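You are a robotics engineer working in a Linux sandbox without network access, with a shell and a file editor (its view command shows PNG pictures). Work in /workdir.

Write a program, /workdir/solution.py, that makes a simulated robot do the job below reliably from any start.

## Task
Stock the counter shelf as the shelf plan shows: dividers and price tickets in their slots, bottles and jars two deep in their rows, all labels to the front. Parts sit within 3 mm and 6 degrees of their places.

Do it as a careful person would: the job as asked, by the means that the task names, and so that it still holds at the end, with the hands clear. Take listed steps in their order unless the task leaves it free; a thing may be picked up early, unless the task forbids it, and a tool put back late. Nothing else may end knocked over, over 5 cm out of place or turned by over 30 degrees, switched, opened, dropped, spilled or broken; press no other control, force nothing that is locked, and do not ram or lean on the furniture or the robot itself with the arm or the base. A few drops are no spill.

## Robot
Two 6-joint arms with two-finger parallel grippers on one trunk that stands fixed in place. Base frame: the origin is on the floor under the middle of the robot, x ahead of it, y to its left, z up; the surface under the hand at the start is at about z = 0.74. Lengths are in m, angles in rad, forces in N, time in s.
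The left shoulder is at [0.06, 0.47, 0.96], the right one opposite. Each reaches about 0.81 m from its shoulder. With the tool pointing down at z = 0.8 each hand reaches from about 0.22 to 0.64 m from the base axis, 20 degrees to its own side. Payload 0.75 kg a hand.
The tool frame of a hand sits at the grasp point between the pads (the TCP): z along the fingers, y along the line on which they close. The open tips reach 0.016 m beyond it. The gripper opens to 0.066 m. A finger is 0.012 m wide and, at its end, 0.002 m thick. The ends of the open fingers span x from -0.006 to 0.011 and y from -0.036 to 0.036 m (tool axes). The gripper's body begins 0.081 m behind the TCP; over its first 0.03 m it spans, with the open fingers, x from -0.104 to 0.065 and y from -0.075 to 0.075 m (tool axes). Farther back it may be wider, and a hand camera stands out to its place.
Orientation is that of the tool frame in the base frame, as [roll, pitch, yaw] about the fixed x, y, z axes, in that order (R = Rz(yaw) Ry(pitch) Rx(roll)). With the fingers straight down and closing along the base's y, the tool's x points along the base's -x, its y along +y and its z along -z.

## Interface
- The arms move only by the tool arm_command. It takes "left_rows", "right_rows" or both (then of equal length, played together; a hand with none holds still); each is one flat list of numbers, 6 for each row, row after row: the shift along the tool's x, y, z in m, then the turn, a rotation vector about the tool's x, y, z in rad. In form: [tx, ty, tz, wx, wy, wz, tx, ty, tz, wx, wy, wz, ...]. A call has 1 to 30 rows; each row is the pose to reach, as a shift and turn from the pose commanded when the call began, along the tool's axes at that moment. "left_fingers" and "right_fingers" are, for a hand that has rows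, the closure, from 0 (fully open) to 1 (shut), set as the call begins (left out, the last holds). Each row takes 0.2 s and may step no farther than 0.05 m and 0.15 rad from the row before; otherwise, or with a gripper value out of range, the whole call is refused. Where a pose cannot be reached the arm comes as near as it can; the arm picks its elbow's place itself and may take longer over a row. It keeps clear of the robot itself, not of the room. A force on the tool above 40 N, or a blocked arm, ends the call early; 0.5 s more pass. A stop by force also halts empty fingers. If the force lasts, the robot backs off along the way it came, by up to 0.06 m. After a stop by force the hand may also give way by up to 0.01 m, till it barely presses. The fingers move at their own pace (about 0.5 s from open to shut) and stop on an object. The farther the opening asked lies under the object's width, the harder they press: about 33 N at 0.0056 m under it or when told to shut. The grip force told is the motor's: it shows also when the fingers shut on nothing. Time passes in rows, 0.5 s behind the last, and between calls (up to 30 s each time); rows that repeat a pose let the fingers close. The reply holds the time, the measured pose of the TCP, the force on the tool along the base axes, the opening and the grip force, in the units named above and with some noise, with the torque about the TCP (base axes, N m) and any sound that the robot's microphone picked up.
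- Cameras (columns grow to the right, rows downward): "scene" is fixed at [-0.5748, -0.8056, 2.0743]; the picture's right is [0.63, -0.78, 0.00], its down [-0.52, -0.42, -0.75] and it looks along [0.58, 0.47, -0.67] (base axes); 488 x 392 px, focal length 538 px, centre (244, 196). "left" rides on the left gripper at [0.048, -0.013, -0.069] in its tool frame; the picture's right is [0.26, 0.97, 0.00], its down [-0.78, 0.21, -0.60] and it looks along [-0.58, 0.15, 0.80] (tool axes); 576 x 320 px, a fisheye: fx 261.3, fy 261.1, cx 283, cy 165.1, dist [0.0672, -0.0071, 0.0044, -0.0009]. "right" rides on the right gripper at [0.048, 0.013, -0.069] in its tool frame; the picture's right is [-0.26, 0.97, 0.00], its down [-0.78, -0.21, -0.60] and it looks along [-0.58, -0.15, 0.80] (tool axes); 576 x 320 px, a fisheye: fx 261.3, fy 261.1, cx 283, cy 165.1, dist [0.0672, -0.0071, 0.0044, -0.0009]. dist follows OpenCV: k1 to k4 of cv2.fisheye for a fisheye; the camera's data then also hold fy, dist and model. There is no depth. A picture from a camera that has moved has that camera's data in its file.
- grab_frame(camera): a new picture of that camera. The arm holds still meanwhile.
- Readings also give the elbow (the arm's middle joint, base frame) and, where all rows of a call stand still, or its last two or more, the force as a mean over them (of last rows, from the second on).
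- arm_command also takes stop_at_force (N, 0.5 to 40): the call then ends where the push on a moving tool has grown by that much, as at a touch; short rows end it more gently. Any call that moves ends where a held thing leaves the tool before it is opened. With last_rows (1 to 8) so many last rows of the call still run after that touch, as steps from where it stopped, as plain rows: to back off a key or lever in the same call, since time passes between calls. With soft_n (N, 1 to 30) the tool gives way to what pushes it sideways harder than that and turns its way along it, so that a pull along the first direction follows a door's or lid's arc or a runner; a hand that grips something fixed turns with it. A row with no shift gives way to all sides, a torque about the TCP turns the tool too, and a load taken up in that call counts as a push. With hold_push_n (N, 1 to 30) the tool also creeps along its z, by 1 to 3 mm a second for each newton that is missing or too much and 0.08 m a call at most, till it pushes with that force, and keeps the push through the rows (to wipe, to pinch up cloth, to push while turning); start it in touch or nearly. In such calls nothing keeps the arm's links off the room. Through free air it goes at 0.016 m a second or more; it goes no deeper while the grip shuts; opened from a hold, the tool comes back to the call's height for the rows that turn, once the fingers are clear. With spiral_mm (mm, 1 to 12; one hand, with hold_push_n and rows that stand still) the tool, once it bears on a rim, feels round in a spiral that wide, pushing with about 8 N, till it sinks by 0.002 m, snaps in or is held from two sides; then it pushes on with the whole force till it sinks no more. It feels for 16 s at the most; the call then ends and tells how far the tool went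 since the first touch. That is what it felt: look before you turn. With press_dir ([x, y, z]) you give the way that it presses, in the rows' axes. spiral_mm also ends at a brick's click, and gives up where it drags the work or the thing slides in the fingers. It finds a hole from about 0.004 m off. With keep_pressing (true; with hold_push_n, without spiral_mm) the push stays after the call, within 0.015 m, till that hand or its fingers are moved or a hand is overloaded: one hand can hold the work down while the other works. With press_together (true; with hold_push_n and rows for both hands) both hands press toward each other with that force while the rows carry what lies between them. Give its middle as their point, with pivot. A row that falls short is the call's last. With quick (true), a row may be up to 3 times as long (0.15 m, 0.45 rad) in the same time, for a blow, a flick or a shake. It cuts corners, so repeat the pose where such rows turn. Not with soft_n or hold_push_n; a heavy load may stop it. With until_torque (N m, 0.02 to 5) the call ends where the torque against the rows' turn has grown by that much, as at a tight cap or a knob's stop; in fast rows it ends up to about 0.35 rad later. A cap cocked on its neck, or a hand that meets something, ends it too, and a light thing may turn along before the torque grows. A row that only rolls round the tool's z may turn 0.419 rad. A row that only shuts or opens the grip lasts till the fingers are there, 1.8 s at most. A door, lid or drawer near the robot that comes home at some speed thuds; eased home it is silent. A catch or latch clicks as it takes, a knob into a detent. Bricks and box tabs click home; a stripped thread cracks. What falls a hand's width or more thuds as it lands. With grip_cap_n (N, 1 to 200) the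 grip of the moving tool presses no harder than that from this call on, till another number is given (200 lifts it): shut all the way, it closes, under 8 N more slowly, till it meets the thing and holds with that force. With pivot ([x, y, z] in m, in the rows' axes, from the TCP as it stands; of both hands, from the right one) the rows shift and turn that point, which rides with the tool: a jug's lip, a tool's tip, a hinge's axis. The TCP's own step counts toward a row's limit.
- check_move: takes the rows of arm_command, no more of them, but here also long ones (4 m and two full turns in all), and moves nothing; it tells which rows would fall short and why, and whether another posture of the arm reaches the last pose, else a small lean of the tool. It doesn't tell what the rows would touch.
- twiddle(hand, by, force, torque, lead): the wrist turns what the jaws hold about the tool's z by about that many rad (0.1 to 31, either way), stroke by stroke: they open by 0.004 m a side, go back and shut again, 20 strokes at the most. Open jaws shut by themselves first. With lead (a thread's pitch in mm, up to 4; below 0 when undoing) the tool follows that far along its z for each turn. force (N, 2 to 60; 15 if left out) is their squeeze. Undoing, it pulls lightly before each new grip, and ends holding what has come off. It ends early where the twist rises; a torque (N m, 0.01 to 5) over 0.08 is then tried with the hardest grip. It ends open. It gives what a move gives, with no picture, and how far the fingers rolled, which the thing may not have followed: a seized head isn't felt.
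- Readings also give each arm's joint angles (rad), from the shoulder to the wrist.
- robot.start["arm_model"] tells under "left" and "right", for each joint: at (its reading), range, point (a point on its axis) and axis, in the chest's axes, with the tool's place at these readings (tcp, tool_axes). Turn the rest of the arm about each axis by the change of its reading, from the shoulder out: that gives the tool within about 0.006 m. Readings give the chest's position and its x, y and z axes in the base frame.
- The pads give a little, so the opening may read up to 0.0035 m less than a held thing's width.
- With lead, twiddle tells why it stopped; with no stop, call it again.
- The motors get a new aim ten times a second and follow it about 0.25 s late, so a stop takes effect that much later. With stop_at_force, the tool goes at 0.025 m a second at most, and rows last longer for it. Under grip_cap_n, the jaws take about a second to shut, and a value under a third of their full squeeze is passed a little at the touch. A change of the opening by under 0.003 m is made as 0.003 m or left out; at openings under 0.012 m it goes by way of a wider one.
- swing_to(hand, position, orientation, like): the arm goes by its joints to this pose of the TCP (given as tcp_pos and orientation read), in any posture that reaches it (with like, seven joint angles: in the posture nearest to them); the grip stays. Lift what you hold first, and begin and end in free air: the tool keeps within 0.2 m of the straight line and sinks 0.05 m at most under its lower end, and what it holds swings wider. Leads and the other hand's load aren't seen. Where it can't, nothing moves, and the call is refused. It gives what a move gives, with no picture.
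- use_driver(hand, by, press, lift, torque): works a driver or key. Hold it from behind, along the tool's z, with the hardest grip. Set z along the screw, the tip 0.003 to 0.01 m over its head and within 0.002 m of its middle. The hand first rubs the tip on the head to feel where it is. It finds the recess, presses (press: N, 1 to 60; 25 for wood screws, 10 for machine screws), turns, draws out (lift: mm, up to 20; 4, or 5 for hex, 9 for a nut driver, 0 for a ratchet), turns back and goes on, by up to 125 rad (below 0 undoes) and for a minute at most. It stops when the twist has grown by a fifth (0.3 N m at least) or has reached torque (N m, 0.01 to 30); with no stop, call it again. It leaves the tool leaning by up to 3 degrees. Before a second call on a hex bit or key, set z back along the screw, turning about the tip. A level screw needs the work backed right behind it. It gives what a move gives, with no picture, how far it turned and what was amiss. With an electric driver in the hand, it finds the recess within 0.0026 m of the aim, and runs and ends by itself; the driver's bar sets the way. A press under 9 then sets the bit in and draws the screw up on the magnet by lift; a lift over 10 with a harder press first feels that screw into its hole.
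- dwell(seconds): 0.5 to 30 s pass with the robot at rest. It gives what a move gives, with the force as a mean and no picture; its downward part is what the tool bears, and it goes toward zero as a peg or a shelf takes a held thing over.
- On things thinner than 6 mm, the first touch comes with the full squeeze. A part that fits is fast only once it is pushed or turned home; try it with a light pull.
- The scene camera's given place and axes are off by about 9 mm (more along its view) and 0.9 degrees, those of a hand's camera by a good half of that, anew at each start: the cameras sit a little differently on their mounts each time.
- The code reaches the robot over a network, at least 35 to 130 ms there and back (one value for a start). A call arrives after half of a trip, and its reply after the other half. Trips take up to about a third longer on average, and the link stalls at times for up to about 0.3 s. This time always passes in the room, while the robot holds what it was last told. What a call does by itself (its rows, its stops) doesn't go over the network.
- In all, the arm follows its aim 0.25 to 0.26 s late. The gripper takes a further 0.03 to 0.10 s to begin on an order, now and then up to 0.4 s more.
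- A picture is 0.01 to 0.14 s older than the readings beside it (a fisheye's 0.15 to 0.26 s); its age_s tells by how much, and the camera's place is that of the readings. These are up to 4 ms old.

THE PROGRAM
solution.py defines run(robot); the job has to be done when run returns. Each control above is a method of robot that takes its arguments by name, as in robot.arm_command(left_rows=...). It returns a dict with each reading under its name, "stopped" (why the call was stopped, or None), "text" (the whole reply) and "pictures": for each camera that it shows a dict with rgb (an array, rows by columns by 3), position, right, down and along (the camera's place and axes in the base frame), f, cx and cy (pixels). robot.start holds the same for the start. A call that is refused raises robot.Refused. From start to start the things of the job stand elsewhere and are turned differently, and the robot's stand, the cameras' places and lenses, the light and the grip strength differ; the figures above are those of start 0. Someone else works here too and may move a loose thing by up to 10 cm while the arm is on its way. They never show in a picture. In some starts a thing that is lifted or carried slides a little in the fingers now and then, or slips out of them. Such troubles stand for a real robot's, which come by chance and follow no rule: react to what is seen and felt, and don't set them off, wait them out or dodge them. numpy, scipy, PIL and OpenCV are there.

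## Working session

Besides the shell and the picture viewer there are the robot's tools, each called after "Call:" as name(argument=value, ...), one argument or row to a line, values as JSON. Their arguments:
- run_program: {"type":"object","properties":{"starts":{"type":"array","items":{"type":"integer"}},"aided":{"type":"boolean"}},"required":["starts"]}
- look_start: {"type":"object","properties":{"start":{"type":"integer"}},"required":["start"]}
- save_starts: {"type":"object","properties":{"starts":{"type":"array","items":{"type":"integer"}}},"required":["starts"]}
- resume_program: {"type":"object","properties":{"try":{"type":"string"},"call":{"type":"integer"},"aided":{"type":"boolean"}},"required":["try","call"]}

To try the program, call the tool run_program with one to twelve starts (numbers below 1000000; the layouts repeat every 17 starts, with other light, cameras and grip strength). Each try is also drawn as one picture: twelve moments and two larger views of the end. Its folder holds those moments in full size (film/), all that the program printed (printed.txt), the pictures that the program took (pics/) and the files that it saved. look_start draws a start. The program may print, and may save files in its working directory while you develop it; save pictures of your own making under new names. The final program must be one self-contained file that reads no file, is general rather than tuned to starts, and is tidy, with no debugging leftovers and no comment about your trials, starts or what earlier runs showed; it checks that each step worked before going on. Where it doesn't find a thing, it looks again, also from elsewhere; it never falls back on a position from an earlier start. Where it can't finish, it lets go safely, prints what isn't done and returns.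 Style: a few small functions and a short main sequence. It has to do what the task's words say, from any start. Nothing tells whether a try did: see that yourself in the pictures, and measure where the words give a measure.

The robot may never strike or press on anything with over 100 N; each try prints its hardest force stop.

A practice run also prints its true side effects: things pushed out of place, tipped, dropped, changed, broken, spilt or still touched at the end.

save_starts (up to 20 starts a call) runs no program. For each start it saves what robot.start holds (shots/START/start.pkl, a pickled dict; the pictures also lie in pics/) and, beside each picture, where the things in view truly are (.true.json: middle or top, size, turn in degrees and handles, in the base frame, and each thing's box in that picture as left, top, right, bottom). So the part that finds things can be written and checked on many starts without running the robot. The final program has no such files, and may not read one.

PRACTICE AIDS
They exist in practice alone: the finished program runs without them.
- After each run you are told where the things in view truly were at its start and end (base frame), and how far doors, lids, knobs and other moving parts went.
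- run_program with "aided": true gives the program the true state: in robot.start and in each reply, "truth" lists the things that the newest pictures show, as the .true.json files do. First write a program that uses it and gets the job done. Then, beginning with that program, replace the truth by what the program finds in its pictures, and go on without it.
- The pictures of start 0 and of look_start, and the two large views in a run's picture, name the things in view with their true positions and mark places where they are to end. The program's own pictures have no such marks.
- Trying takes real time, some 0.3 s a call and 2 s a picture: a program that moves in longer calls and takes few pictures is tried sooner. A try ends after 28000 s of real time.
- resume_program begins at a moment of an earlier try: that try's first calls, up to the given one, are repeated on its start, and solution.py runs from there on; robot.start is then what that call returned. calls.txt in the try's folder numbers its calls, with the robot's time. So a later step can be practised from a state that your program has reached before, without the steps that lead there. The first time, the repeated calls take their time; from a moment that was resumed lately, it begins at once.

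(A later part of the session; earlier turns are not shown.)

```bash
cd /workdir && ls -la . src dev tmp runs && wc -l src/*.py dev/*.py *.py
```

```text
.:
total 172
drwxr-xr-x  9 agent agent  4096 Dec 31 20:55 .
drwxr-xr-x 22 root  root   4096 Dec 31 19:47 ..
-rw-r--r--  1 agent agent   412 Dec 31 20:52 build.py
-rw-r--r--  1 agent agent  2368 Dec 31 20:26 cam.py
drwxr-xr-x  2 agent agent  4096 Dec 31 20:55 dev
-rw-r--r--  1 agent agent  1110 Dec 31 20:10 ex1.py
-rw-r--r--  1 agent agent  2633 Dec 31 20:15 ex2.py
-rw-r--r--  1 agent agent  1246 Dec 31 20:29 ex3.py
-rw-r--r--  1 agent agent  1041 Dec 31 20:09 kin.py
-rw-r--r--  1 agent agent 38964 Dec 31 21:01 lib.py
-rw-r--r--  1 agent agent  4044 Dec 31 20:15 mlib.py
-rw-r--r--  1 agent agent   765 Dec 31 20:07 mont.py
-rw-r--r--  1 agent agent  2690 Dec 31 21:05 off.py
drwxr-xr-x  2 agent agent  4096 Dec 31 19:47 pics
-rw-r--r--  1 agent agent   948 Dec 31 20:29 plot.py
drwxr-xr-x 24 agent agent  4096 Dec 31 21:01 runs
drwxr-xr-x 19 agent agent  4096 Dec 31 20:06 shots
-rw-r--r--  1 agent agent 41970 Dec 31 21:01 solution.py
drwxr-xr-x  2 agent agent  4096 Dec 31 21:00 src
drwxr-xr-x  3 agent agent  4096 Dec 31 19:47 start0
drwxr-xr-x  2 agent agent  4096 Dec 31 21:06 tmp
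-rw-r--r--  1 agent agent  6470 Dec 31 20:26 vis.py

dev:
total 16
drwxr-xr-x 2 agent agent 4096 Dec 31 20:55 .
drwxr-xr-x 9 agent agent 4096 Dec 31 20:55 ..
-rw-r--r-- 1 agent agent 1470 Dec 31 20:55 rec.py
-rw-r--r-- 1 agent agent 1534 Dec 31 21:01 survey.py

runs:
total 96
drwxr-xr-x 24 agent agent 4096 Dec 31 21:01 .
drwxr-xr-x  9 agent agent 4096 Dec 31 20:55 ..
drwxr-xr-x  3 agent agent 4096 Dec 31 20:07 002_start1
drwxr-xr-x  4 agent agent 4096 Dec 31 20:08 003_start0
drwxr-xr-x  4 agent agent 4096 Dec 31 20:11 004_start0
drwxr-xr-x  4 agent agent 4096 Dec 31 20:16 005_start0
drwxr-xr-x  4 agent agent 4096 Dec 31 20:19 005_start11
drwxr-xr-x  4 agent agent 4096 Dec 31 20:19 005_start2
drwxr-xr-x  4 agent agent 4096 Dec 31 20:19 005_start3
drwxr-xr-x  4 agent agent 4096 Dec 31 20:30 006_start0
drwxr-xr-x  4 agent agent 4096 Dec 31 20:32 006_start3
drwxr-xr-x  4 agent agent 4096 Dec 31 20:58 007_start19
drwxr-xr-x  4 agent agent 4096 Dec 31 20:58 007_start20
drwxr-xr-x  4 agent agent 4096 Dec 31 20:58 007_start28
drwxr-xr-x  4 agent agent 4096 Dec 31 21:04 008_start17
drwxr-xr-x  4 agent agent 4096 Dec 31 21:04 008_start18
drwxr-xr-x  4 agent agent 4096 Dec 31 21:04 008_start21
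drwxr-xr-x  4 agent agent 4096 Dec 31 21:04 008_start22
drwxr-xr-x  4 agent agent 4096 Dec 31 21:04 008_start24
drwxr-xr-x  4 agent agent 4096 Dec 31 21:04 008_start26
drwxr-xr-x  4 agent agent 4096 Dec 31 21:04 008_start27
drwxr-xr-x  4 agent agent 4096 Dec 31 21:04 008_start30
drwxr-xr-x  4 agent agent 4096 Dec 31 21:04 008_start31
drwxr-xr-x  4 agent agent 4096 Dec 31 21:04 008_start33

src:
total 56
drwxr-xr-x 2 agent agent  4096 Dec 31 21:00 .
drwxr-xr-x 9 agent agent  4096 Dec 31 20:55 ..
-rw-r--r-- 1 agent agent  6275 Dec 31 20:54 a_geometry.py
-rw-r--r-- 1 agent agent  5764 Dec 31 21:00 b_view.py
-rw-r--r-- 1 agent agent  9688 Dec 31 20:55 c_arm.py
-rw-r--r-- 1 agent agent 10979 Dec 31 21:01 d_shelf.py
-rw-r--r-- 1 agent agent  6258 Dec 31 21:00 e_things.py

tmp:
total 159796
drwxr-xr-x 2 agent agent      4096 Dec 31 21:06 .
drwxr-xr-x 9 agent agent      4096 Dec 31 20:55 ..
-rw-r--r-- 1 agent agent   1644558 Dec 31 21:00 a.png
-rw-r--r-- 1 agent agent   3491792 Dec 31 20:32 b.png
-rw-r--r-- 1 agent agent      3133 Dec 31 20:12 ba0.py
-rw-r--r-- 1 agent agent      1189 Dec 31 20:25 ba1.py
-rw-r--r-- 1 agent agent   3283576 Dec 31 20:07 c.png
-rw-r--r-- 1 agent agent 155112429 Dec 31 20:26 cal.pkl
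-rw-r--r-- 1 agent agent      1650 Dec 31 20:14 coarse.py
-rw-r--r-- 1 agent agent      2888 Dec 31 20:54 design.py
-rw-r--r-- 1 agent agent      1099 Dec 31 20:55 fake.py
-rw-r--r-- 1 agent agent      1837 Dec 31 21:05 feas.py
-rw-r--r-- 1 agent agent      1527 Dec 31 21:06 feas2.py
-rw-r--r-- 1 agent agent      3016 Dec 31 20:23 fing.py
-rw-r--r-- 1 agent agent      2059 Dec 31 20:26 kfit.py
-rw-r--r-- 1 agent agent       689 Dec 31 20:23 kn.py
-rw-r--r-- 1 agent agent      1144 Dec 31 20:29 lag.py
-rw-r--r-- 1 agent agent      3119 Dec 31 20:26 mounts.pkl
-rw-r--r-- 1 agent agent       788 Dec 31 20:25 o1
-rw-r--r-- 1 agent agent      1053 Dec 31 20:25 o2
-rw-r--r-- 1 agent agent       942 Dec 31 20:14 shelves.json
-rw-r--r-- 1 agent agent       831 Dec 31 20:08 t.py
-rw-r--r-- 1 agent agent      1352 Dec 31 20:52 t1.py
-rw-r--r-- 1 agent agent       957 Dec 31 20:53 t2.py
-rw-r--r-- 1 agent agent      1355 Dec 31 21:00 t3.py
-rw-r--r-- 1 agent agent      2517 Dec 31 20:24 track.py
   169 src/a_geometry.py
   116 src/b_view.py
   175 src/c_arm.py
   197 src/d_shelf.py
   120 src/e_things.py
    48 dev/rec.py
    34 dev/survey.py
     6 build.py
    38 cam.py
    32 ex1.py
    43 ex2.py
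    20 ex3.py
    21 kin.py
   777 lib.py
    72 mlib.py
    16 mont.py
    45 off.py
    14 plot.py
   861 solution.py
    98 vis.py
  2902 total
```

```bash
cd /workdir && cat src/a_geometry.py src/b_view.py
```

```text
"""Stock the counter shelf: dividers, price tickets, bottles and jars, as the shelf plan shows.

All places are in the shelf's frame: origin under the middle of the red rail's front, x into the
shelf, y to the left, z up from the floor. Each arm first calibrates itself on the shelf's edges.
"""
import cv2
import numpy as np
from scipy.ndimage import gaussian_filter1d
from scipy.spatial.transform import Rotation

X, Y, Z = np.eye(3)


class Trouble(Exception):
    """A step did not work."""


# ---------------------------------------------------------------- poses

def turn(axis, angle):
    """Rotation matrices about axis 0, 1 or 2, for any array of angles."""
    R = np.zeros(np.shape(angle) + (3, 3))
    i, j = (axis + 1) % 3, (axis + 2) % 3
    R[..., axis, axis] = 1
    R[..., i, i] = R[..., j, j] = np.cos(angle)
    R[..., j, i] = np.sin(angle)
    R[..., i, j] = -np.sin(angle)
    return R


def pose(p=(0, 0, 0), R=np.eye(3)):
    p, R = np.asarray(p, float), np.asarray(R, float)
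    T = np.zeros(np.broadcast_shapes(p.shape[:-1], R.shape[:-2]) + (4, 4))
    T[..., :3, :3], T[..., :3, 3], T[..., 3, 3] = R, p, 1
    return T


def upright(x, y, z, yaw=0.):
    return pose((x, y, z), turn(2, yaw))


def inv(T):
    return np.linalg.inv(T)


def apply(T, points):
    return np.asarray(points, float) @ np.swapaxes(T[..., :3, :3], -1, -2) + (T[..., None, :3, 3] if T.ndim > 2 else T[:3, 3])


def shifted(T, by):
    return pose(T[..., :3, 3] + by, T[..., :3, :3])


def nudge(T, twist):
    """T after a shift and a turn along its own axes."""
    return T @ pose(twist[:3], cv2.Rodrigues(np.array(twist[3:6], float))[0])


def between(A, B):
    """The twist with which nudge takes A to B."""
    D = inv(A) @ B
    return np.concatenate([D[..., :3, 3], Rotation.from_matrix(D[..., :3, :3]).as_rotvec()], -1)


def yaw_of(T):
    return np.arctan2(T[..., 1, 0], T[..., 0, 0])


def wrap(angle):
    return (angle + np.pi) % (2 * np.pi) - np.pi


def unit(v):
    return v / np.linalg.norm(v, axis=-1, keepdims=True)


def aim(heading, tilt, roll=0.):
    """Tool axes leaning by tilt from straight down toward heading. At roll 0 the camera is underneath."""
    return turn(2, heading) @ turn(1, np.pi - np.asarray(tilt)) @ turn(2, roll)


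def lattice(*axes):
    return np.stack(np.meshgrid(*axes, indexing='ij'), -1).reshape(-1, len(axes))


def jacobian(f, x, step=1e-5):
    r = f(x)
    return r, np.stack([(f(x + step * e) - r) / step for e in np.eye(len(x))], -1)


def solve(f, spread, x=None, rounds=3, outlier=1.):
    """Robust least squares on f(x), with x held near zero by its spread. Gives x, its information and f(x)."""
    spread = np.asarray(spread, float)
    x = np.zeros(len(spread)) if x is None else x
    for _ in range(rounds):
        r, J = jacobian(f, x)
        w = 1 / (1 + (r / outlier) ** 2)
        H = J.T @ (J * w[:, None]) + np.diag(spread ** -2)
        x = x - np.linalg.solve(H, J.T @ (w * r) + x / spread ** 2)
    return x, H, f(x)


# ---------------------------------------------------------------- solids

def block(low, high, T=np.eye(4)):
    """A solid is its middle's pose, its half sizes and a radius that is added round about its z."""
    low, high = np.array(low, float), np.array(high, float)
    return T @ pose((low + high) / 2), abs(high - low) / 2, 0.


def column(radius, low, high, T):
    return T @ pose((0, 0, (low + high) / 2)), np.array([0, 0, (high - low) / 2]), radius


def distance(points, solid):
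    T, half, radius = solid
    d = abs((points - T[:3, 3]) @ T[:3, :3]) - half
    side = np.hypot(np.maximum(d[..., 0], 0), np.maximum(d[..., 1], 0)) - radius
    return np.hypot(np.maximum(side, 0), np.maximum(d[..., 2], 0)) + np.minimum(np.maximum(side, d[..., 2]), 0)


def hidden(eye, points, solids):
    """Which points lie behind one of the solids, as seen from eye."""
    out = np.zeros(len(points), bool)
    for T, half, radius in solids:
        start = apply(inv(T), eye)
        way = apply(inv(T), points) - start + 1e-12
        a, b = (-half - (radius, radius, 0) - start) / way, (half + (radius, radius, 0) - start) / way
        enter, leave = np.minimum(a, b), np.maximum(a, b)
        if radius:
            flat = (way[:, :2] ** 2).sum(1)
            mid = -(way[:, :2] @ start[:2]) / flat
            spread = np.sqrt(np.maximum(mid ** 2 - (start[:2] @ start[:2] - radius ** 2) / flat, 0))
            enter[:, 0], leave[:, 0] = mid - spread, mid + spread
        enter, leave = enter.max(1), leave.min(1)
        out |= (enter < leave) & (leave > 0) & (enter < 1 - .002 / np.linalg.norm(way, axis=1))
    return out


# ---------------------------------------------------------------- kinematics

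LIMITS = np.array([[-3.054, -1.815, .035, -3.054, -1.833, -3.054], [3.054, 1.222, 3.107, 3.054, 2.199, 3.054]])
UPPER_ARM, ELBOW_BEND, FOREARM, HAND = np.hypot(.0595, .3), np.arctan2(.0595, .3), .3, .1998


def shoulder(side):
    return np.array([.06, .47 * side, .96])


def links(side, q):
    """Frames of the elbow, the wrist and the tool for joint angles q, in the base frame."""
    upper = turn(2, -side * q[..., 0]) @ turn(1, q[..., 1])
    elbow = pose(shoulder(side) + upper @ (.0595, 0, .3), upper @ turn(1, q[..., 2]))
    wrist = elbow @ pose((0, 0, FOREARM), turn(2, -side * q[..., 3]) @ turn(1, q[..., 4]))
    return elbow, wrist, wrist @ pose((0, 0, HAND), turn(2, -side * q[..., 5]))


def inverse_kinematics(side, T):
    """Joint angles for tool poses T, with the elbow up and the wrist bent forward; nan out of reach."""
    w = T[..., :3, 3] - HAND * T[..., :3, 2] - shoulder(side)
    heading, r = np.arctan2(w[..., 1], w[..., 0]), np.hypot(w[..., 0], w[..., 1])
    c = (r ** 2 + w[..., 2] ** 2 - UPPER_ARM ** 2 - FOREARM ** 2) / (2 * UPPER_ARM * FOREARM)
    bend = np.arccos(np.where(abs(c) < 1, c, np.nan))
    lean = np.arctan2(r, w[..., 2]) - np.arctan2(FOREARM * np.sin(bend), UPPER_ARM + FOREARM * c)
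    M = np.swapaxes(turn(2, heading) @ turn(1, lean + bend), -1, -2) @ T[..., :3, :3]
    return np.stack([-side * heading, lean - ELBOW_BEND, bend + ELBOW_BEND, -side * np.arctan2(M[..., 1, 2], M[..., 0, 2]),
                     np.arccos(np.clip(M[..., 2, 2], -1, 1)), -side * np.arctan2(M[..., 2, 1], -M[..., 2, 0])], -1)


# ---------------------------------------------------------------- pictures

# A finger in the tool frame, y from its pad: two convex parts, and the corners of its outline.
FINGER_PARTS = [np.array([[9.2, 0, 16], [-1.1, 0, 16], [-26, 6, -60], [-26, 24, -60], [21.5, 25.5, -42], [21, 3, -40]]) / 1000,
                np.array([[x, y, z] for x, z in [(0, -70), (0, -40), (22, -40), (28, -47), (29, -56), (27, -70)] for y in (3, 25)]) / 1000]
FINGER_OUTLINE = np.array([[16.3, 15.6, -20], [9, .06, 16], [-1.18, -.11, 15.64], [-16.35, 3.78, -30]]) / 1000


def both_fingers(points, opening):
    return [(points + Y * opening / 2) * (1, side, 1) for side in (1, -1)]


class View:
    """A picture of a hand's fisheye camera; T is the camera's place."""

    def __init__(self, picture, arm):
        self.rgb = picture['rgb'].astype(np.float32)
        self.size = np.array(self.rgb.shape[1::-1])
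        self.focal = np.array([picture['f'], picture['fy']])
        self.centre = np.array([picture['cx'], picture['cy']]) - .5
        self.lens = np.r_[np.array(picture['dist'])[::-1], 1]
        self.q, self.opening = arm.q, arm.opening
        self.locate(arm)

    def locate(self, arm):
        """Take the camera's place and the fingers' shadow from the arm's present calibration."""
        self.mount, self.T = arm.mount, arm.tool(self.q) @ arm.mount
        mask = np.zeros(self.rgb.shape[:2], np.uint8)
        t = np.linspace(0, 1, 9)[:, None, None, None]
        for part in FINGER_PARTS:
            for V in both_fingers(part, self.opening):
                uv = self.project((V[:, None] * t + V * (1 - t)).reshape(-1, 3), self.mount)
                cv2.fillConvexPoly(mask, cv2.convexHull(np.int32(uv.clip(-900, 1500))), 1)
        v, u = np.indices(mask.shape)
        mask[np.hypot(u - self.centre[0], v - self.centre[1]) > 298] = 1
        mask[[0, -1]] = mask[:, [0, -1]] = 1
        self.free = np.float32(cv2.dilate(mask, np.ones((7, 7))) == 0)

    def project(self, points, T=None):
        T = self.T if T is None else T
        P = (np.asarray(points, float) - T[:3, 3]) @ T[:3, :3]
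        r = np.hypot(P[..., 0], P[..., 1]) + 1e-12
        angle = np.minimum(np.arctan2(r, P[..., 2]), 1.5)
        return P[..., :2] * (angle * np.polyval(self.lens, angle ** 2) / r)[..., None] * self.focal + self.centre

    def rays(self, uv):
        xy = (np.asarray(uv, float) - self.centre) / self.focal
        angle = d = np.linalg.norm(xy, axis=-1, keepdims=True) + 1e-12
        for _ in range(8):
            angle = d / np.polyval(self.lens, angle ** 2)
        return np.concatenate([xy / d * np.sin(angle), np.cos(angle)], -1) @ self.T[:3, :3].T

    def on_level(self, uv, z):
        """Where the rays of these pixels meet the height z."""
        d = self.rays(uv)
        return self.T[:3, 3] + d * (z - self.T[2, 3]) / np.minimum(d[..., 2:], -1e-3)

    def sees(self, uv):
        return sample(self.free, uv) > .99


def sample(image, uv):
    uv = np.asarray(uv, np.float32)
    flat = uv.reshape(-1, 2)
    padded = np.concatenate([flat, np.zeros((1024 - len(flat) % 1024, 2), np.float32)]).reshape(-1, 1024, 2)
    out = cv2.remap(image, padded, None, cv2.INTER_LINEAR)
    return out.reshape((-1,) + image.shape[2:])[:len(flat)].reshape(uv.shape[:-1] + image.shape[2:])


def edge(a, b, count, inward=(0, 0, 0), colour=(0, 0, 0)):
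    """Rows of point, direction, inward direction and the step in colour that is met on going inward."""
    a, b = np.array(a, float), np.array(b, float)
    t = (np.arange(count)[:, None] + .5) / count
    return np.c_[a + t * (b - a), np.tile(np.r_[unit(b - a), inward, colour], (count, 1))]


def edge_normals(view, edges, T):
    """Pixels of the edge points and the inward normals there, for a camera at T."""
    uv = view.project(edges[:, :3], T)
    normal = unit(view.project(edges[:, :3] + 1e-3 * edges[:, 3:6], T) - uv + 1e-9)[:, ::-1] * (1, -1)
    inward = ((view.project(edges[:, :3] + 1e-3 * edges[:, 6:9], T) - uv) * normal).sum(1)
    return uv, normal * np.where(inward < 0, -1, 1)[:, None]


def strips(image, uv, normal, reach):
    """The picture along each normal in half pixels, averaged a little along the edge."""
    steps = np.arange(-reach - 2, reach + 2.01, .5)
    along = normal[:, None, None, ::-1] * (1, -1) * np.array([-1.5, 0, 1.5])[:, None, None]
    values = sample(image, uv[:, None, None] + steps[:, None] * normal[:, None, None] + along).mean(1)
    return steps, gaussian_filter1d(values, 1.2, axis=1)


def strongest(steps, slope, reach):
    """Place and height of each row's best peak within reach; the height is 0 where there is none."""
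    slope = np.where(abs(steps) <= reach + .5, slope, -1e9)
    k = np.argmax(slope * np.exp(-.15 * (steps / reach) ** 2), 1)
    a, b, c = (slope[np.arange(len(k)), k + i] for i in (-1, 0, 1))
    peak = (np.minimum(a, c) > -1e8) & (b >= np.maximum(a, c))
    return steps[k] + .25 * peak * (a - c) / np.minimum(a - 2 * b + c, -1e-6), b * peak


def edge_slopes(view, edges, uv, normal, reach):
    """The step in colour along each normal: of the kind that the edge names, or of any kind if it names none."""
    steps, values = strips(view.rgb, uv, normal, reach)
    slope = 2 * np.gradient(values, axis=1)
    named = np.einsum('nsc,nc->ns', slope, edges[:, 9:12])
    return steps, np.where(edges[:, 9:12].any(1)[:, None], named, np.linalg.norm(slope, axis=2) / 1.7)


def find_edges(view, edges, T, reach):
    """Seek each edge point along its normal. Gives the pixels found, the normals and the edges' strength."""
    uv, normal = edge_normals(view, edges, T)
    offset, strength = strongest(*edge_slopes(view, edges, uv, normal, reach), reach)
    return uv + offset[:, None] * normal, normal, strength
```

```bash
cd /workdir && cat src/c_arm.py src/d_shelf.py
```

```text
# ---------------------------------------------------------------- an arm

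OPEN = .066
# Balls (x, y, z, radius) in the tool frame: along a finger's two ridges and its knuckle, and in the left hand's body.
FINGER_BALLS = np.array([(x, 1 + .22 * d, 15 - d, 1.5 + .2 * d) for d in (0, 3, 7, 12, 18, 25, 34, 45, 58)
                         for x in (8, -.14 * d)] + [(17, 14, -53, 13), (10, 14, -70, 14), (-13, 14, -62, 14)]) / 1000
HAND_BALLS = np.array([(0, y, -102, 26) for y in (-54, -27, 0, 27, 54)] + [(52, -13, -82, 15), (36, -13, -95, 13)]
                      + [(-80, y, -118, 27) for y in (-14, 14)] + [(-48, 0, -125, 26), (0, 0, -150, 42), (0, 0, -200, 45)]) / 1000


def comfort(q):
    """How far joint angles keep from their limits, a straight elbow and a straight wrist; -1 out of reach."""
    margins = np.concatenate([q - LIMITS[0] - .08, LIMITS[1] - q - .08, q[..., 2:3] - ELBOW_BEND - .18, q[..., 4:5] - .18], -1)
    return np.nan_to_num(margins.min(-1), nan=-1)


class Arm:
    """One arm with its calibration. q is what the motors read, T the true place of the tool."""

    def __init__(self, robot, name):
        self.robot, self.name, self.side = robot, name, 1 if name == 'left' else -1
        self.base, self.offset = np.eye(4), np.zeros(6)
        along, right = unit(np.array([-.577, .153 * self.side, .802])), np.array([.256 * self.side, .967, 0])
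        right = unit(right - along * (right @ along))
        self.mount = pose((.048, -.013 * self.side, -.0695), np.c_[right, np.cross(along, right), along])
        self.heading, self.extra_lag = np.ones(6), np.zeros((2, 6))
        self.read(robot.start)
        self.command = self.q

    def read(self, reply):
        """Take the readings; the finer reading of the TCP smooths the encoders' steps."""
        q = np.delete(reply[self.name + '_joint angles'], 2)
        at = np.array(reply[self.name + '_tcp_pos'])
        self.q = q + solve(lambda d: (links(self.side, q + d)[2][:3, 3] - at) / .00015, [.0006] * 6, rounds=1, outlier=1e3)[0]
        self.opening, self.stopped = reply[self.name + '_opening'], reply['stopped']

    def tool(self, q):
        return self.base @ links(self.side, q + self.offset)[2]

    @property
    def T(self):
        return self.tool(self.q)

    @property
    def shoulder(self):
        return apply(self.base, shoulder(self.side))

    def joints(self, T):
        return inverse_kinematics(self.side, inv(self.base) @ T) - self.offset

    def drawn_in(self, T, stretch=.595):
        """Tool poses moved level toward the shoulder as far as it takes to bring them within reach."""
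        w = T[..., :3, 3] - HAND * T[..., :3, 2] - self.shoulder
        out = np.hypot(w[..., 0], w[..., 1])
        too_far = np.maximum(out - np.sqrt(np.maximum(stretch ** 2 - w[..., 2] ** 2, 0)), 0)
        return shifted(T, -w * (1, 1, 0) * (too_far / out)[..., None])

    def balls(self, q, opening):
        """Middles and radii of balls that fill the fingers, the hand and the forearm."""
        elbow, wrist, tool = (self.base @ T for T in links(self.side, q + self.offset))
        local = np.vstack([*both_fingers(FINGER_BALLS[:, :3], opening), HAND_BALLS[:, :3] * (1, self.side, 1)])
        forearm = apply(elbow, np.outer(np.linspace(.05, FOREARM, 7), Z))
        return np.concatenate([apply(tool, local), forearm], -2), np.r_[FINGER_BALLS[:, 3], FINGER_BALLS[:, 3], HAND_BALLS[:, 3], [.04] * 7]

    def clearance(self, q, opening, solids):
        points, radii = self.balls(q, opening)
        return np.min([(distance(points, solid) - radii).min(-1) for solid in solids], 0)

    def look(self):
        return View(self.robot.grab_frame(camera=self.name)['pictures'][self.name], self)

    def lag(self, q, heading):
        """By how much joints that move this way rest off their command, from friction and weight."""
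        out = np.hypot(*(links(self.side, q)[1][:2, 3] - shoulder(self.side)[:2]))
        rising = np.array([.002, .012 + .066 * out, .016, .002, .002, .003]) + self.extra_lag[0]
        falling = np.array([-.002, .004, .001, -.001, -.002, -.003]) + self.extra_lag[1]
        return np.where(heading < 0, rising, falling)

    def swing(self, q):
        T = links(self.side, q)[2]
        self.read(self.robot.swing_to(hand=self.name, position=T[:3, 3].tolist(), like=np.insert(q, 2, 0).tolist(),
                                      orientation=Rotation.from_matrix(T[:3, :3]).as_euler('xyz').tolist()))
        self.command = self.q if self.stopped else q

    def send(self, commands, opening=None, **options):
        """Play joint commands as rows, putting in more rows where a step would be too long."""
        rows = [self.command]
        for q in commands:
            step = between(*links(self.side, np.array([rows[-1], q]))[2])
            count = int(max(np.linalg.norm(step[:3]) / .04, np.linalg.norm(step[3:]) / .12)) + 1
            rows += list(np.linspace(rows[-1], q, count + 1)[1:])
        if opening is not None:
            options[self.name + '_fingers'] = float(np.clip(1 - opening / OPEN, 0, 1))
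        for first in range(0, len(rows) - 1, 30):
            poses = links(self.side, np.array(rows[first:first + 31]))[2]
            options[self.name + '_rows'] = between(poses[0], poses[1:]).ravel().tolist()
            self.read(self.robot.arm_command(**options))
            self.command = self.q if self.stopped else rows[first + len(poses) - 1]
            if self.stopped:
                break

    def follow(self, path, rest=1, **options):
        """Lead the joints along a path, with each command set ahead by the joint's lag."""
        commands, before = [], self.q
        for q in path:
            moving = abs(q - before) > .001
            self.heading = np.where(moving, np.sign(q - before), self.heading)
            before = np.where(moving, q, before)
            commands.append(q - self.lag(q, self.heading))
        self.send(commands + commands[-1:] * rest, **options)

    def straight(self, q, goal):
        """Joint angles along the tool's straight way from q to a pose."""
        start = self.tool(q)
        step = between(start, goal)
        count = int(max(np.linalg.norm(step[:3]) / .004, np.linalg.norm(step[3:]) / .03)) + 2
        return self.joints(np.array([nudge(start, step * t) for t in np.linspace(0, 1, count)]))

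    def paced(self, path, pace):
        """The path in rows that each move the tool by about pace."""
        T = self.tool(path)
        step = between(T[:-1], T[1:])
        size = np.max([np.linalg.norm(step[:, :3], axis=1), np.linalg.norm(step[:, 3:], axis=1) / 3, abs(np.diff(path, axis=0)).max(1) / 4], 0)
        length = np.r_[0, np.cumsum(size + 1e-9)]
        at = np.linspace(0, length[-1], int(length[-1] / pace) + 2)[1:]
        return np.stack([np.interp(at, length, joint) for joint in path.T], 1)

    def line(self, goal, pace=.02, **options):
        path = self.straight(self.q, goal)
        if np.isnan(path).any():
            raise Trouble(f'the {self.name} arm does not reach that far')
        self.follow(self.paced(path, pace), **options)

    def route(self, start, goal, solids, opening=OPEN):
        """Legs of a clear way between two postures, over the top where need be; None if there is none."""
        ends = self.tool(np.array([start, goal]))
        margin = min(.025, self.clearance(np.array([start, goal]), opening, solids).min() - .003)
        for height in np.arange(ends[:, 2, 3].min(), 1.25, .03):
            tops = self.drawn_in(shifted(ends, np.outer(np.maximum(height - ends[:, 2, 3], 0), Z)), .602)
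            up, down = self.straight(start, tops[0]), self.straight(goal, tops[1])[::-1]
            across = np.linspace(up[-1], down[0], 30)
            legs = [leg for leg in (up, across, down) if not abs(leg[-1] - leg[0]).max() < .01]
            whole = np.vstack([up, across, down])
            if (comfort(whole).min() > -.1 and abs(np.diff(whole, axis=0)).max() < .3
                    and self.clearance(whole, opening, solids).min() > margin):
                return legs + [goal[None].repeat(2, 0)] * (not legs)
        return None

    def go(self, goal, solids, **options):
        legs = self.route(self.q, goal, solids, self.opening)
        if legs is None:
            raise Trouble(f'the {self.name} arm finds no clear way')
        self.follow(np.vstack([self.paced(leg, .036) for leg in legs]), **options)

    def look_from(self, eye, point, solids):
        """Take a picture of point with the camera as near to eye as the arm gets."""
        eye, point = np.array(eye, float), np.array(point, float)
        R = aim(*np.radians(lattice(np.arange(-180, 180, 10), np.arange(0, 91, 7.5), (0, 180))).T)
        T = self.drawn_in(pose(eye - R @ self.mount[:3, 3], R))
        q, eyes = self.joints(T), (T @ self.mount)[:, :3, 3]
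        off_centre = np.linalg.norm(unit(point - eyes) - R @ unit(np.array([-.48, .13 * self.side, .87])), axis=1)
        cost = (4 * off_centre ** 2 + np.linalg.norm(eyes - eye, axis=1) / np.linalg.norm(eye - point)
                + .04 * abs(q - self.q).sum(1) + .1 * np.maximum(abs(q[:, 3]) - 1.5, 0))
        fit = np.flatnonzero((comfort(q) > 0) & (off_centre < .4))
        fit = fit[self.clearance(q[fit], OPEN, solids) > .015]
        for k in fit[np.argsort(cost[fit])][:6]:
            if self.route(self.q, q[k], solids, self.opening):
                self.go(q[k], solids, rest=2, opening=OPEN)
                return self.look()
        raise Trouble(f'the {self.name} arm finds no place to look from')

    def park(self, solids):
        self.go(self.joints(self.base @ pose((.24, .47 * self.side, 1.06), aim(0, 0))), solids)


# ---------------------------------------------------------------- the shelf, and calibration on it

COUNTER, FLOOR, RAIL_TOP, SIDE_TOP, BACK_TOP = .740, .770, .782, .815, .8395
RAIL, DEPTH, INNER, OUTER = .020, .160, .200, .206
DIVIDER_SLOTS = (.12, .04, -.04, -.12)
TICKET_SLOTS = {'coriander': .12, 'tandoori': 0., 'herb': -.08, 'cheese': -.16}
SHELF = [block((0, -OUTER, COUNTER), (RAIL, OUTER, RAIL_TOP - .001)),
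         block((DEPTH, -OUTER, COUNTER), (DEPTH + .006, OUTER, BACK_TOP)),
         block((RAIL, INNER, COUNTER), (DEPTH, OUTER, SIDE_TOP)),
         block((RAIL, -INNER, COUNTER), (DEPTH, -OUTER, SIDE_TOP))]
REDDER, LESS_RED, DARKER, LIGHTER = (0, -.6, -.4), (1, 0, 0), (-.4, -.3, -.3), (.4, .3, .3)


def slot_edges(eye, middle, half, counts, colour):
    out = []
    for axis in (0, 1):
        for sign in (1, -1):
            normal = np.eye(3)[axis] * sign
            along = np.eye(3)[1 - axis] * half[1 - axis] * (.9 if counts[axis] > 2 else .5)
            p = np.array(middle) + normal * half[axis] - Z * .00045
            if (eye - p) @ normal > eye[2] - p[2]:
                p += .00045 * (normal + Z)
            out.append(edge(p - along, p + along, counts[axis], -normal, colour))
    return out


def shelf_edges(eye):
    """The shelf's edges that show well from this place."""
    out = [edge((DEPTH, -INNER, FLOOR), (DEPTH, INNER, FLOOR), 40, -X, LIGHTER),
           edge((DEPTH, -OUTER, BACK_TOP), (DEPTH, OUTER, BACK_TOP), 30, -Z, DARKER)]
    if not -.01 < eye[0] < 0:
        out.append(edge((0, -OUTER, RAIL_TOP), (0, OUTER, RAIL_TOP), 40, X, LESS_RED if eye[0] < 0 else REDDER))
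    if not RAIL < eye[0] < 2 * RAIL:
        out.append(edge((RAIL, -OUTER, RAIL_TOP), (RAIL, OUTER, RAIL_TOP), 40, -X, REDDER if eye[0] < RAIL else LESS_RED))
    if not 0 < eye[0] < RAIL:
        x, z = (0, COUNTER + .001) if eye[0] < 0 else (RAIL, FLOOR)
        out.append(edge((x, -OUTER, z), (x, OUTER, z), 30, Z, REDDER))
    for s in (1, -1):
        within = s * eye[1] < OUTER
        out.append(edge((.002, s * OUTER, RAIL_TOP), (RAIL - .002, s * OUTER, RAIL_TOP), 4, -s * Y, REDDER if within else LESS_RED))
        out.append(edge((2 * RAIL, s * INNER, FLOOR), (DEPTH - .005, s * INNER, FLOOR), 8, -s * Y, LIGHTER))
        if within and eye[0] < -.02:
            out.append(edge((0, s * OUTER, COUNTER + .005), (0, s * OUTER, RAIL_TOP - .003), 4, -s * Y, REDDER))
        if s * eye[1] < INNER - .02:
            out.append(edge((RAIL + .005, s * INNER, SIDE_TOP), (DEPTH - .005, s * INNER, SIDE_TOP), 8, -Z, DARKER))
    for y in DIVIDER_SLOTS:
        out += slot_edges(eye, (.0898, y, FLOOR), (.0622, .0025), (1, 12), DARKER)
    for y in TICKET_SLOTS.values():
        out += slot_edges(eye, (.0098, y, RAIL_TOP), (.003, .0308), (7, 2), (-1, 0, 0))
    return np.vstack(out)


def seek_shelf(view, span, step):
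    """The camera's place after a search for the red rail, the pale floor and the slots, within span of the guess."""
    r, g, b = cv2.split(cv2.GaussianBlur(view.rgb, (0, 0), 1.5) + 8)
    red, pale = np.float32((r > 1.7 * g) & (r > 1.6 * b)), np.float32((b > 1.05 * r) & (b > 110) & (b < 1.5 * r))
    lines = cv2.morphologyEx(np.log(g), cv2.MORPH_BLACKHAT, np.ones((11, 11))).clip(0, .3) / .3
    lines = cv2.GaussianBlur(lines * cv2.dilate(pale, np.ones((9, 9))), (0, 0), 2)
    clues = [(lattice((.003, .017), np.linspace(-.2, .2, 21), [RAIL_TOP]), 4 * red - 2),
             (lattice(np.arange(.035, .16, .03), np.linspace(-.19, .19, 14), [FLOOR]), pale - .5),
             (lattice(np.arange(.035, .15, .02), DIVIDER_SLOTS, [FLOOR]), 4 * lines),
             (lattice((.005, .015), (-.22, -.215, .215, .22), [RAIL_TOP]), -2 * red)]
    shifts = lattice(np.arange(-span, span, step), np.arange(-span, span, step), [0])
    yaws = np.radians(np.arange(-4, 4.1, 2) if span < .1 else np.arange(-12, 12.1, 3))
    score = np.array([sum(sample(image * view.free, view.project(P @ turn(2, yaw).T + shifts[:, None])).sum(1)
                          for P, image in clues) for yaw in yaws])
    i, k = np.unravel_index(score.argmax(), score.shape)
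    return inv(upright(*shifts[k], yaws[i])) @ view.T


def track_shelf(view, T, reaches, boxes=(), spread=(.01,) * 3 + (.04,) * 3):
    """Fit the camera's place to the shelf's edges. Gives it, its information and the share of edges that agree."""
    guess, x = T, None
    for reach in reaches:
        edges = shelf_edges(T[:3, 3])
        edges = edges[view.sees(view.project(edges[:, :3], T)) & ~hidden(T[:3, 3], edges[:, :3], SHELF + list(boxes))]
        uv, normal, strength = find_edges(view, edges, T, reach)
        good = (strength > 3) & view.sees(uv)
        x, H, r = solve(lambda x: ((view.project(edges[good, :3], nudge(guess, x)) - uv[good]) * normal[good]).sum(1) * 4 / reach, spread, x)
        T = nudge(guess, x)
    return T, H, (abs(r) < 2).sum() / max(len(edges), 60)


def fit_mount(arm, views):
    """The camera's place on the hand, from the open fingers' outline in the mean of some pictures."""
    view = views[0]
    grey = np.mean([v.rgb for v in views], (0, 3), np.float32)
    edges = np.vstack([part for a, b, c, d in both_fingers(FINGER_OUTLINE, view.opening)
                       for part in (edge(a, a + .95 * (b - a), 16, X), edge((3 * b + c) / 4, (b + 3 * c) / 4, 4, Z),
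                                    edge(c + .06 * (d - c), d, 16, -X))])
    edges[:, 6:9] = np.cross(edges[:, 3:6], edges[:, :3] - arm.mount[:3, 3]) * np.sign(-edges[:, 1:2])
    uv, normal = edge_normals(view, edges, arm.mount)
    shifts = lattice(*[np.arange(-.016, .0161, .001)] * 3)
    tries = view.project(edges[:, :3] - shifts[:, None], arm.mount)
    light = np.log(cv2.GaussianBlur(grey, (0, 0), 1.5) + 15)
    score = np.minimum(sample(light, tries + 2.5 * normal) - sample(light, tries - 2.5 * normal), .6).mean(1)
    x = np.r_[shifts[score.argmax()] @ arm.mount[:3, :3], 0, 0, 0]
    for reach in (6, 4, 3, 2):
        uv, normal = edge_normals(view, edges, nudge(arm.mount, x))
        steps, values = strips(grey, uv, normal, reach)
        offset, strength = strongest(steps, np.gradient(values, axis=1), reach)
        uv, good = uv + offset[:, None] * normal, strength > 2
        x, H, r = solve(lambda x: ((view.project(edges[good, :3], nudge(arm.mount, x)) - uv[good]) * normal[good]).sum(1) * 2,
                        [.005] * 6, x, outlier=reach / 2)
    if (abs(r) < 2).sum() < 40:
        raise Trouble(f'the {arm.name} camera does not show its fingers')
    return nudge(arm.mount, x), H


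def whitening(information, floor):
    """The matrix that puts an error in units of its spread, given a fit's information and a further covariance."""
    return np.linalg.cholesky(inv(inv(information) + floor)).T


def fit_arm(arm, sightings, mount, mount_information):
    """Fit the joints' offsets, the base's place and the camera's mount to the camera places found on the shelf."""
    q, seen = np.array([s[0] for s in sightings]), np.array([s[1] for s in sightings])
    weights = []
    for joints, T, H in sightings:
        J = jacobian(lambda d: between(T, arm.tool(joints + d) @ mount), np.zeros(6))[1]
        weights.append(whitening(H / 4, J @ J.T * .0008 ** 2 + np.diag([.0002] * 3 + [.0005] * 3) ** 2))
    mount_weight = whitening(mount_information / 4, np.diag([.0001] * 3 + [.0005] * 3) ** 2)
    level = upright(*arm.base[:2, 3], 0, yaw_of(arm.base))

    def take(x):
        arm.offset, arm.base, arm.mount = np.r_[0, x[:5]], nudge(level, x[5:11]), nudge(mount, x[11:])

    def errors(x):
        take(x)
        return np.r_[np.einsum('nij,nj->ni', weights, between(seen, arm.tool(q) @ arm.mount)).ravel(), mount_weight @ x[11:]]

    spread = [.01, .01, .05, .05, .05] + [.2, .2, .003, .0005, .0005, .2] + [.003] * 3 + [.006] * 3
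    x = solve(errors, spread, outlier=1e3)[0]
    x, _, r = solve(errors, spread, x, outlier=2.5)
    take(x)
    return np.sqrt((r[:-6].reshape(-1, 6) ** 2).mean(1))


def unsurveyed():
    """Room that the goods and the posters may fill, for as long as they have not been looked at."""
    return [block((-.3, -.8, .7), (.6, .8, .85)), block((0, .2, .7), (.6, .8, .945)), block((.25, -.8, .7), (.6, .15, 1.02))]


def first_sighting(arm, view, span):
    """The best fit of the shelf in a view; the slots repeat, so the lanes beside the best guess are tried as well."""
    if span > .1:
        view.T = seek_shelf(view, span, .008)
    guess = seek_shelf(view, .04, .003)
    fits = [track_shelf(view, shifted(guess, Y * shift), (8, 8, 6, 4, 3, 2, 2)) for shift in ((0, -.08, .08) if span > .1 else (0,))]
    return max(fits, key=lambda fit: fit[2])


def find_shelf(arm):
    """Set the arm's base roughly, from a picture taken high over the counter."""
    for x, y, heading in (.36, .06, -.3), (.42, -.02, -.6), (.32, .16, 0), (.44, .14, -.3):
        T = arm.drawn_in(pose((x, y * arm.side, 1.08), aim(heading * arm.side, .75, np.pi)))
        arm.swing(inverse_kinematics(arm.side, T))
        arm.send([arm.command], OPEN)
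        arm.base = upright(-.48, 0, 0)
        view = arm.look()
        T, _, share = first_sighting(arm, view, .2)
        if share > .7:
            seen = T @ inv(arm.T @ arm.mount)
            ahead = apply(inv(seen), (DEPTH / 2, 0, FLOOR))
            arm.base = shifted(arm.base, ((DEPTH / 2, 0, FLOOR) - ahead) * (1, 1, 0))
            return view
    raise Trouble(f'the {arm.name} camera does not find the shelf')


def calibrate(arm):
    """Look at the shelf in many postures, and fit the arm's model to what is seen."""
    views = [find_shelf(arm)]
    for heading, tilt, roll in np.radians([(60, 45, 220), (20, 60, 180), (-20, 60, 180), (-40, 60, 220), (-60, 15, 220),
                                           (-60, 0, 40), (60, 15, 40), (60, 30, -40)]):
        R = aim(-heading * arm.side, tilt, roll * arm.side)
        ray = R @ (-.33, .09 * arm.side, .94)
        eye = np.array([.06, .05 * arm.side, FLOOR]) - ray * .26 / -ray[2]
        for lift in (0, .03, .06):
            q = arm.joints(arm.drawn_in(pose(eye + lift * Z - R @ arm.mount[:3, 3], R), .585))
            if comfort(q) > 0 and arm.clearance(q, OPEN, unsurveyed()) > .03 and arm.route(arm.q, q, unsurveyed()):
                arm.go(q, unsurveyed(), rest=2)
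                views.append(arm.look())
                break
    mount, information = fit_mount(arm, views)
    arm.mount, sightings = mount, {}
    for view in views + views:
        view.locate(arm)
        T, H, share = track_shelf(view, view.T, (6, 4, 3, 2, 2)) if len(sightings) > 3 else first_sighting(arm, view, .04)
        if share > .72:
            sightings[view] = view.q, T, H
            errors = fit_arm(arm, list(sightings.values()), mount, information)
    if len(sightings) < 5 or np.median(errors) > 2:
        raise Trouble(f'the {arm.name} arm cannot be calibrated on the shelf')
    print(arm.name[0], len(sightings), errors.max().round(1), end=' ')  # DEV
    return views
```

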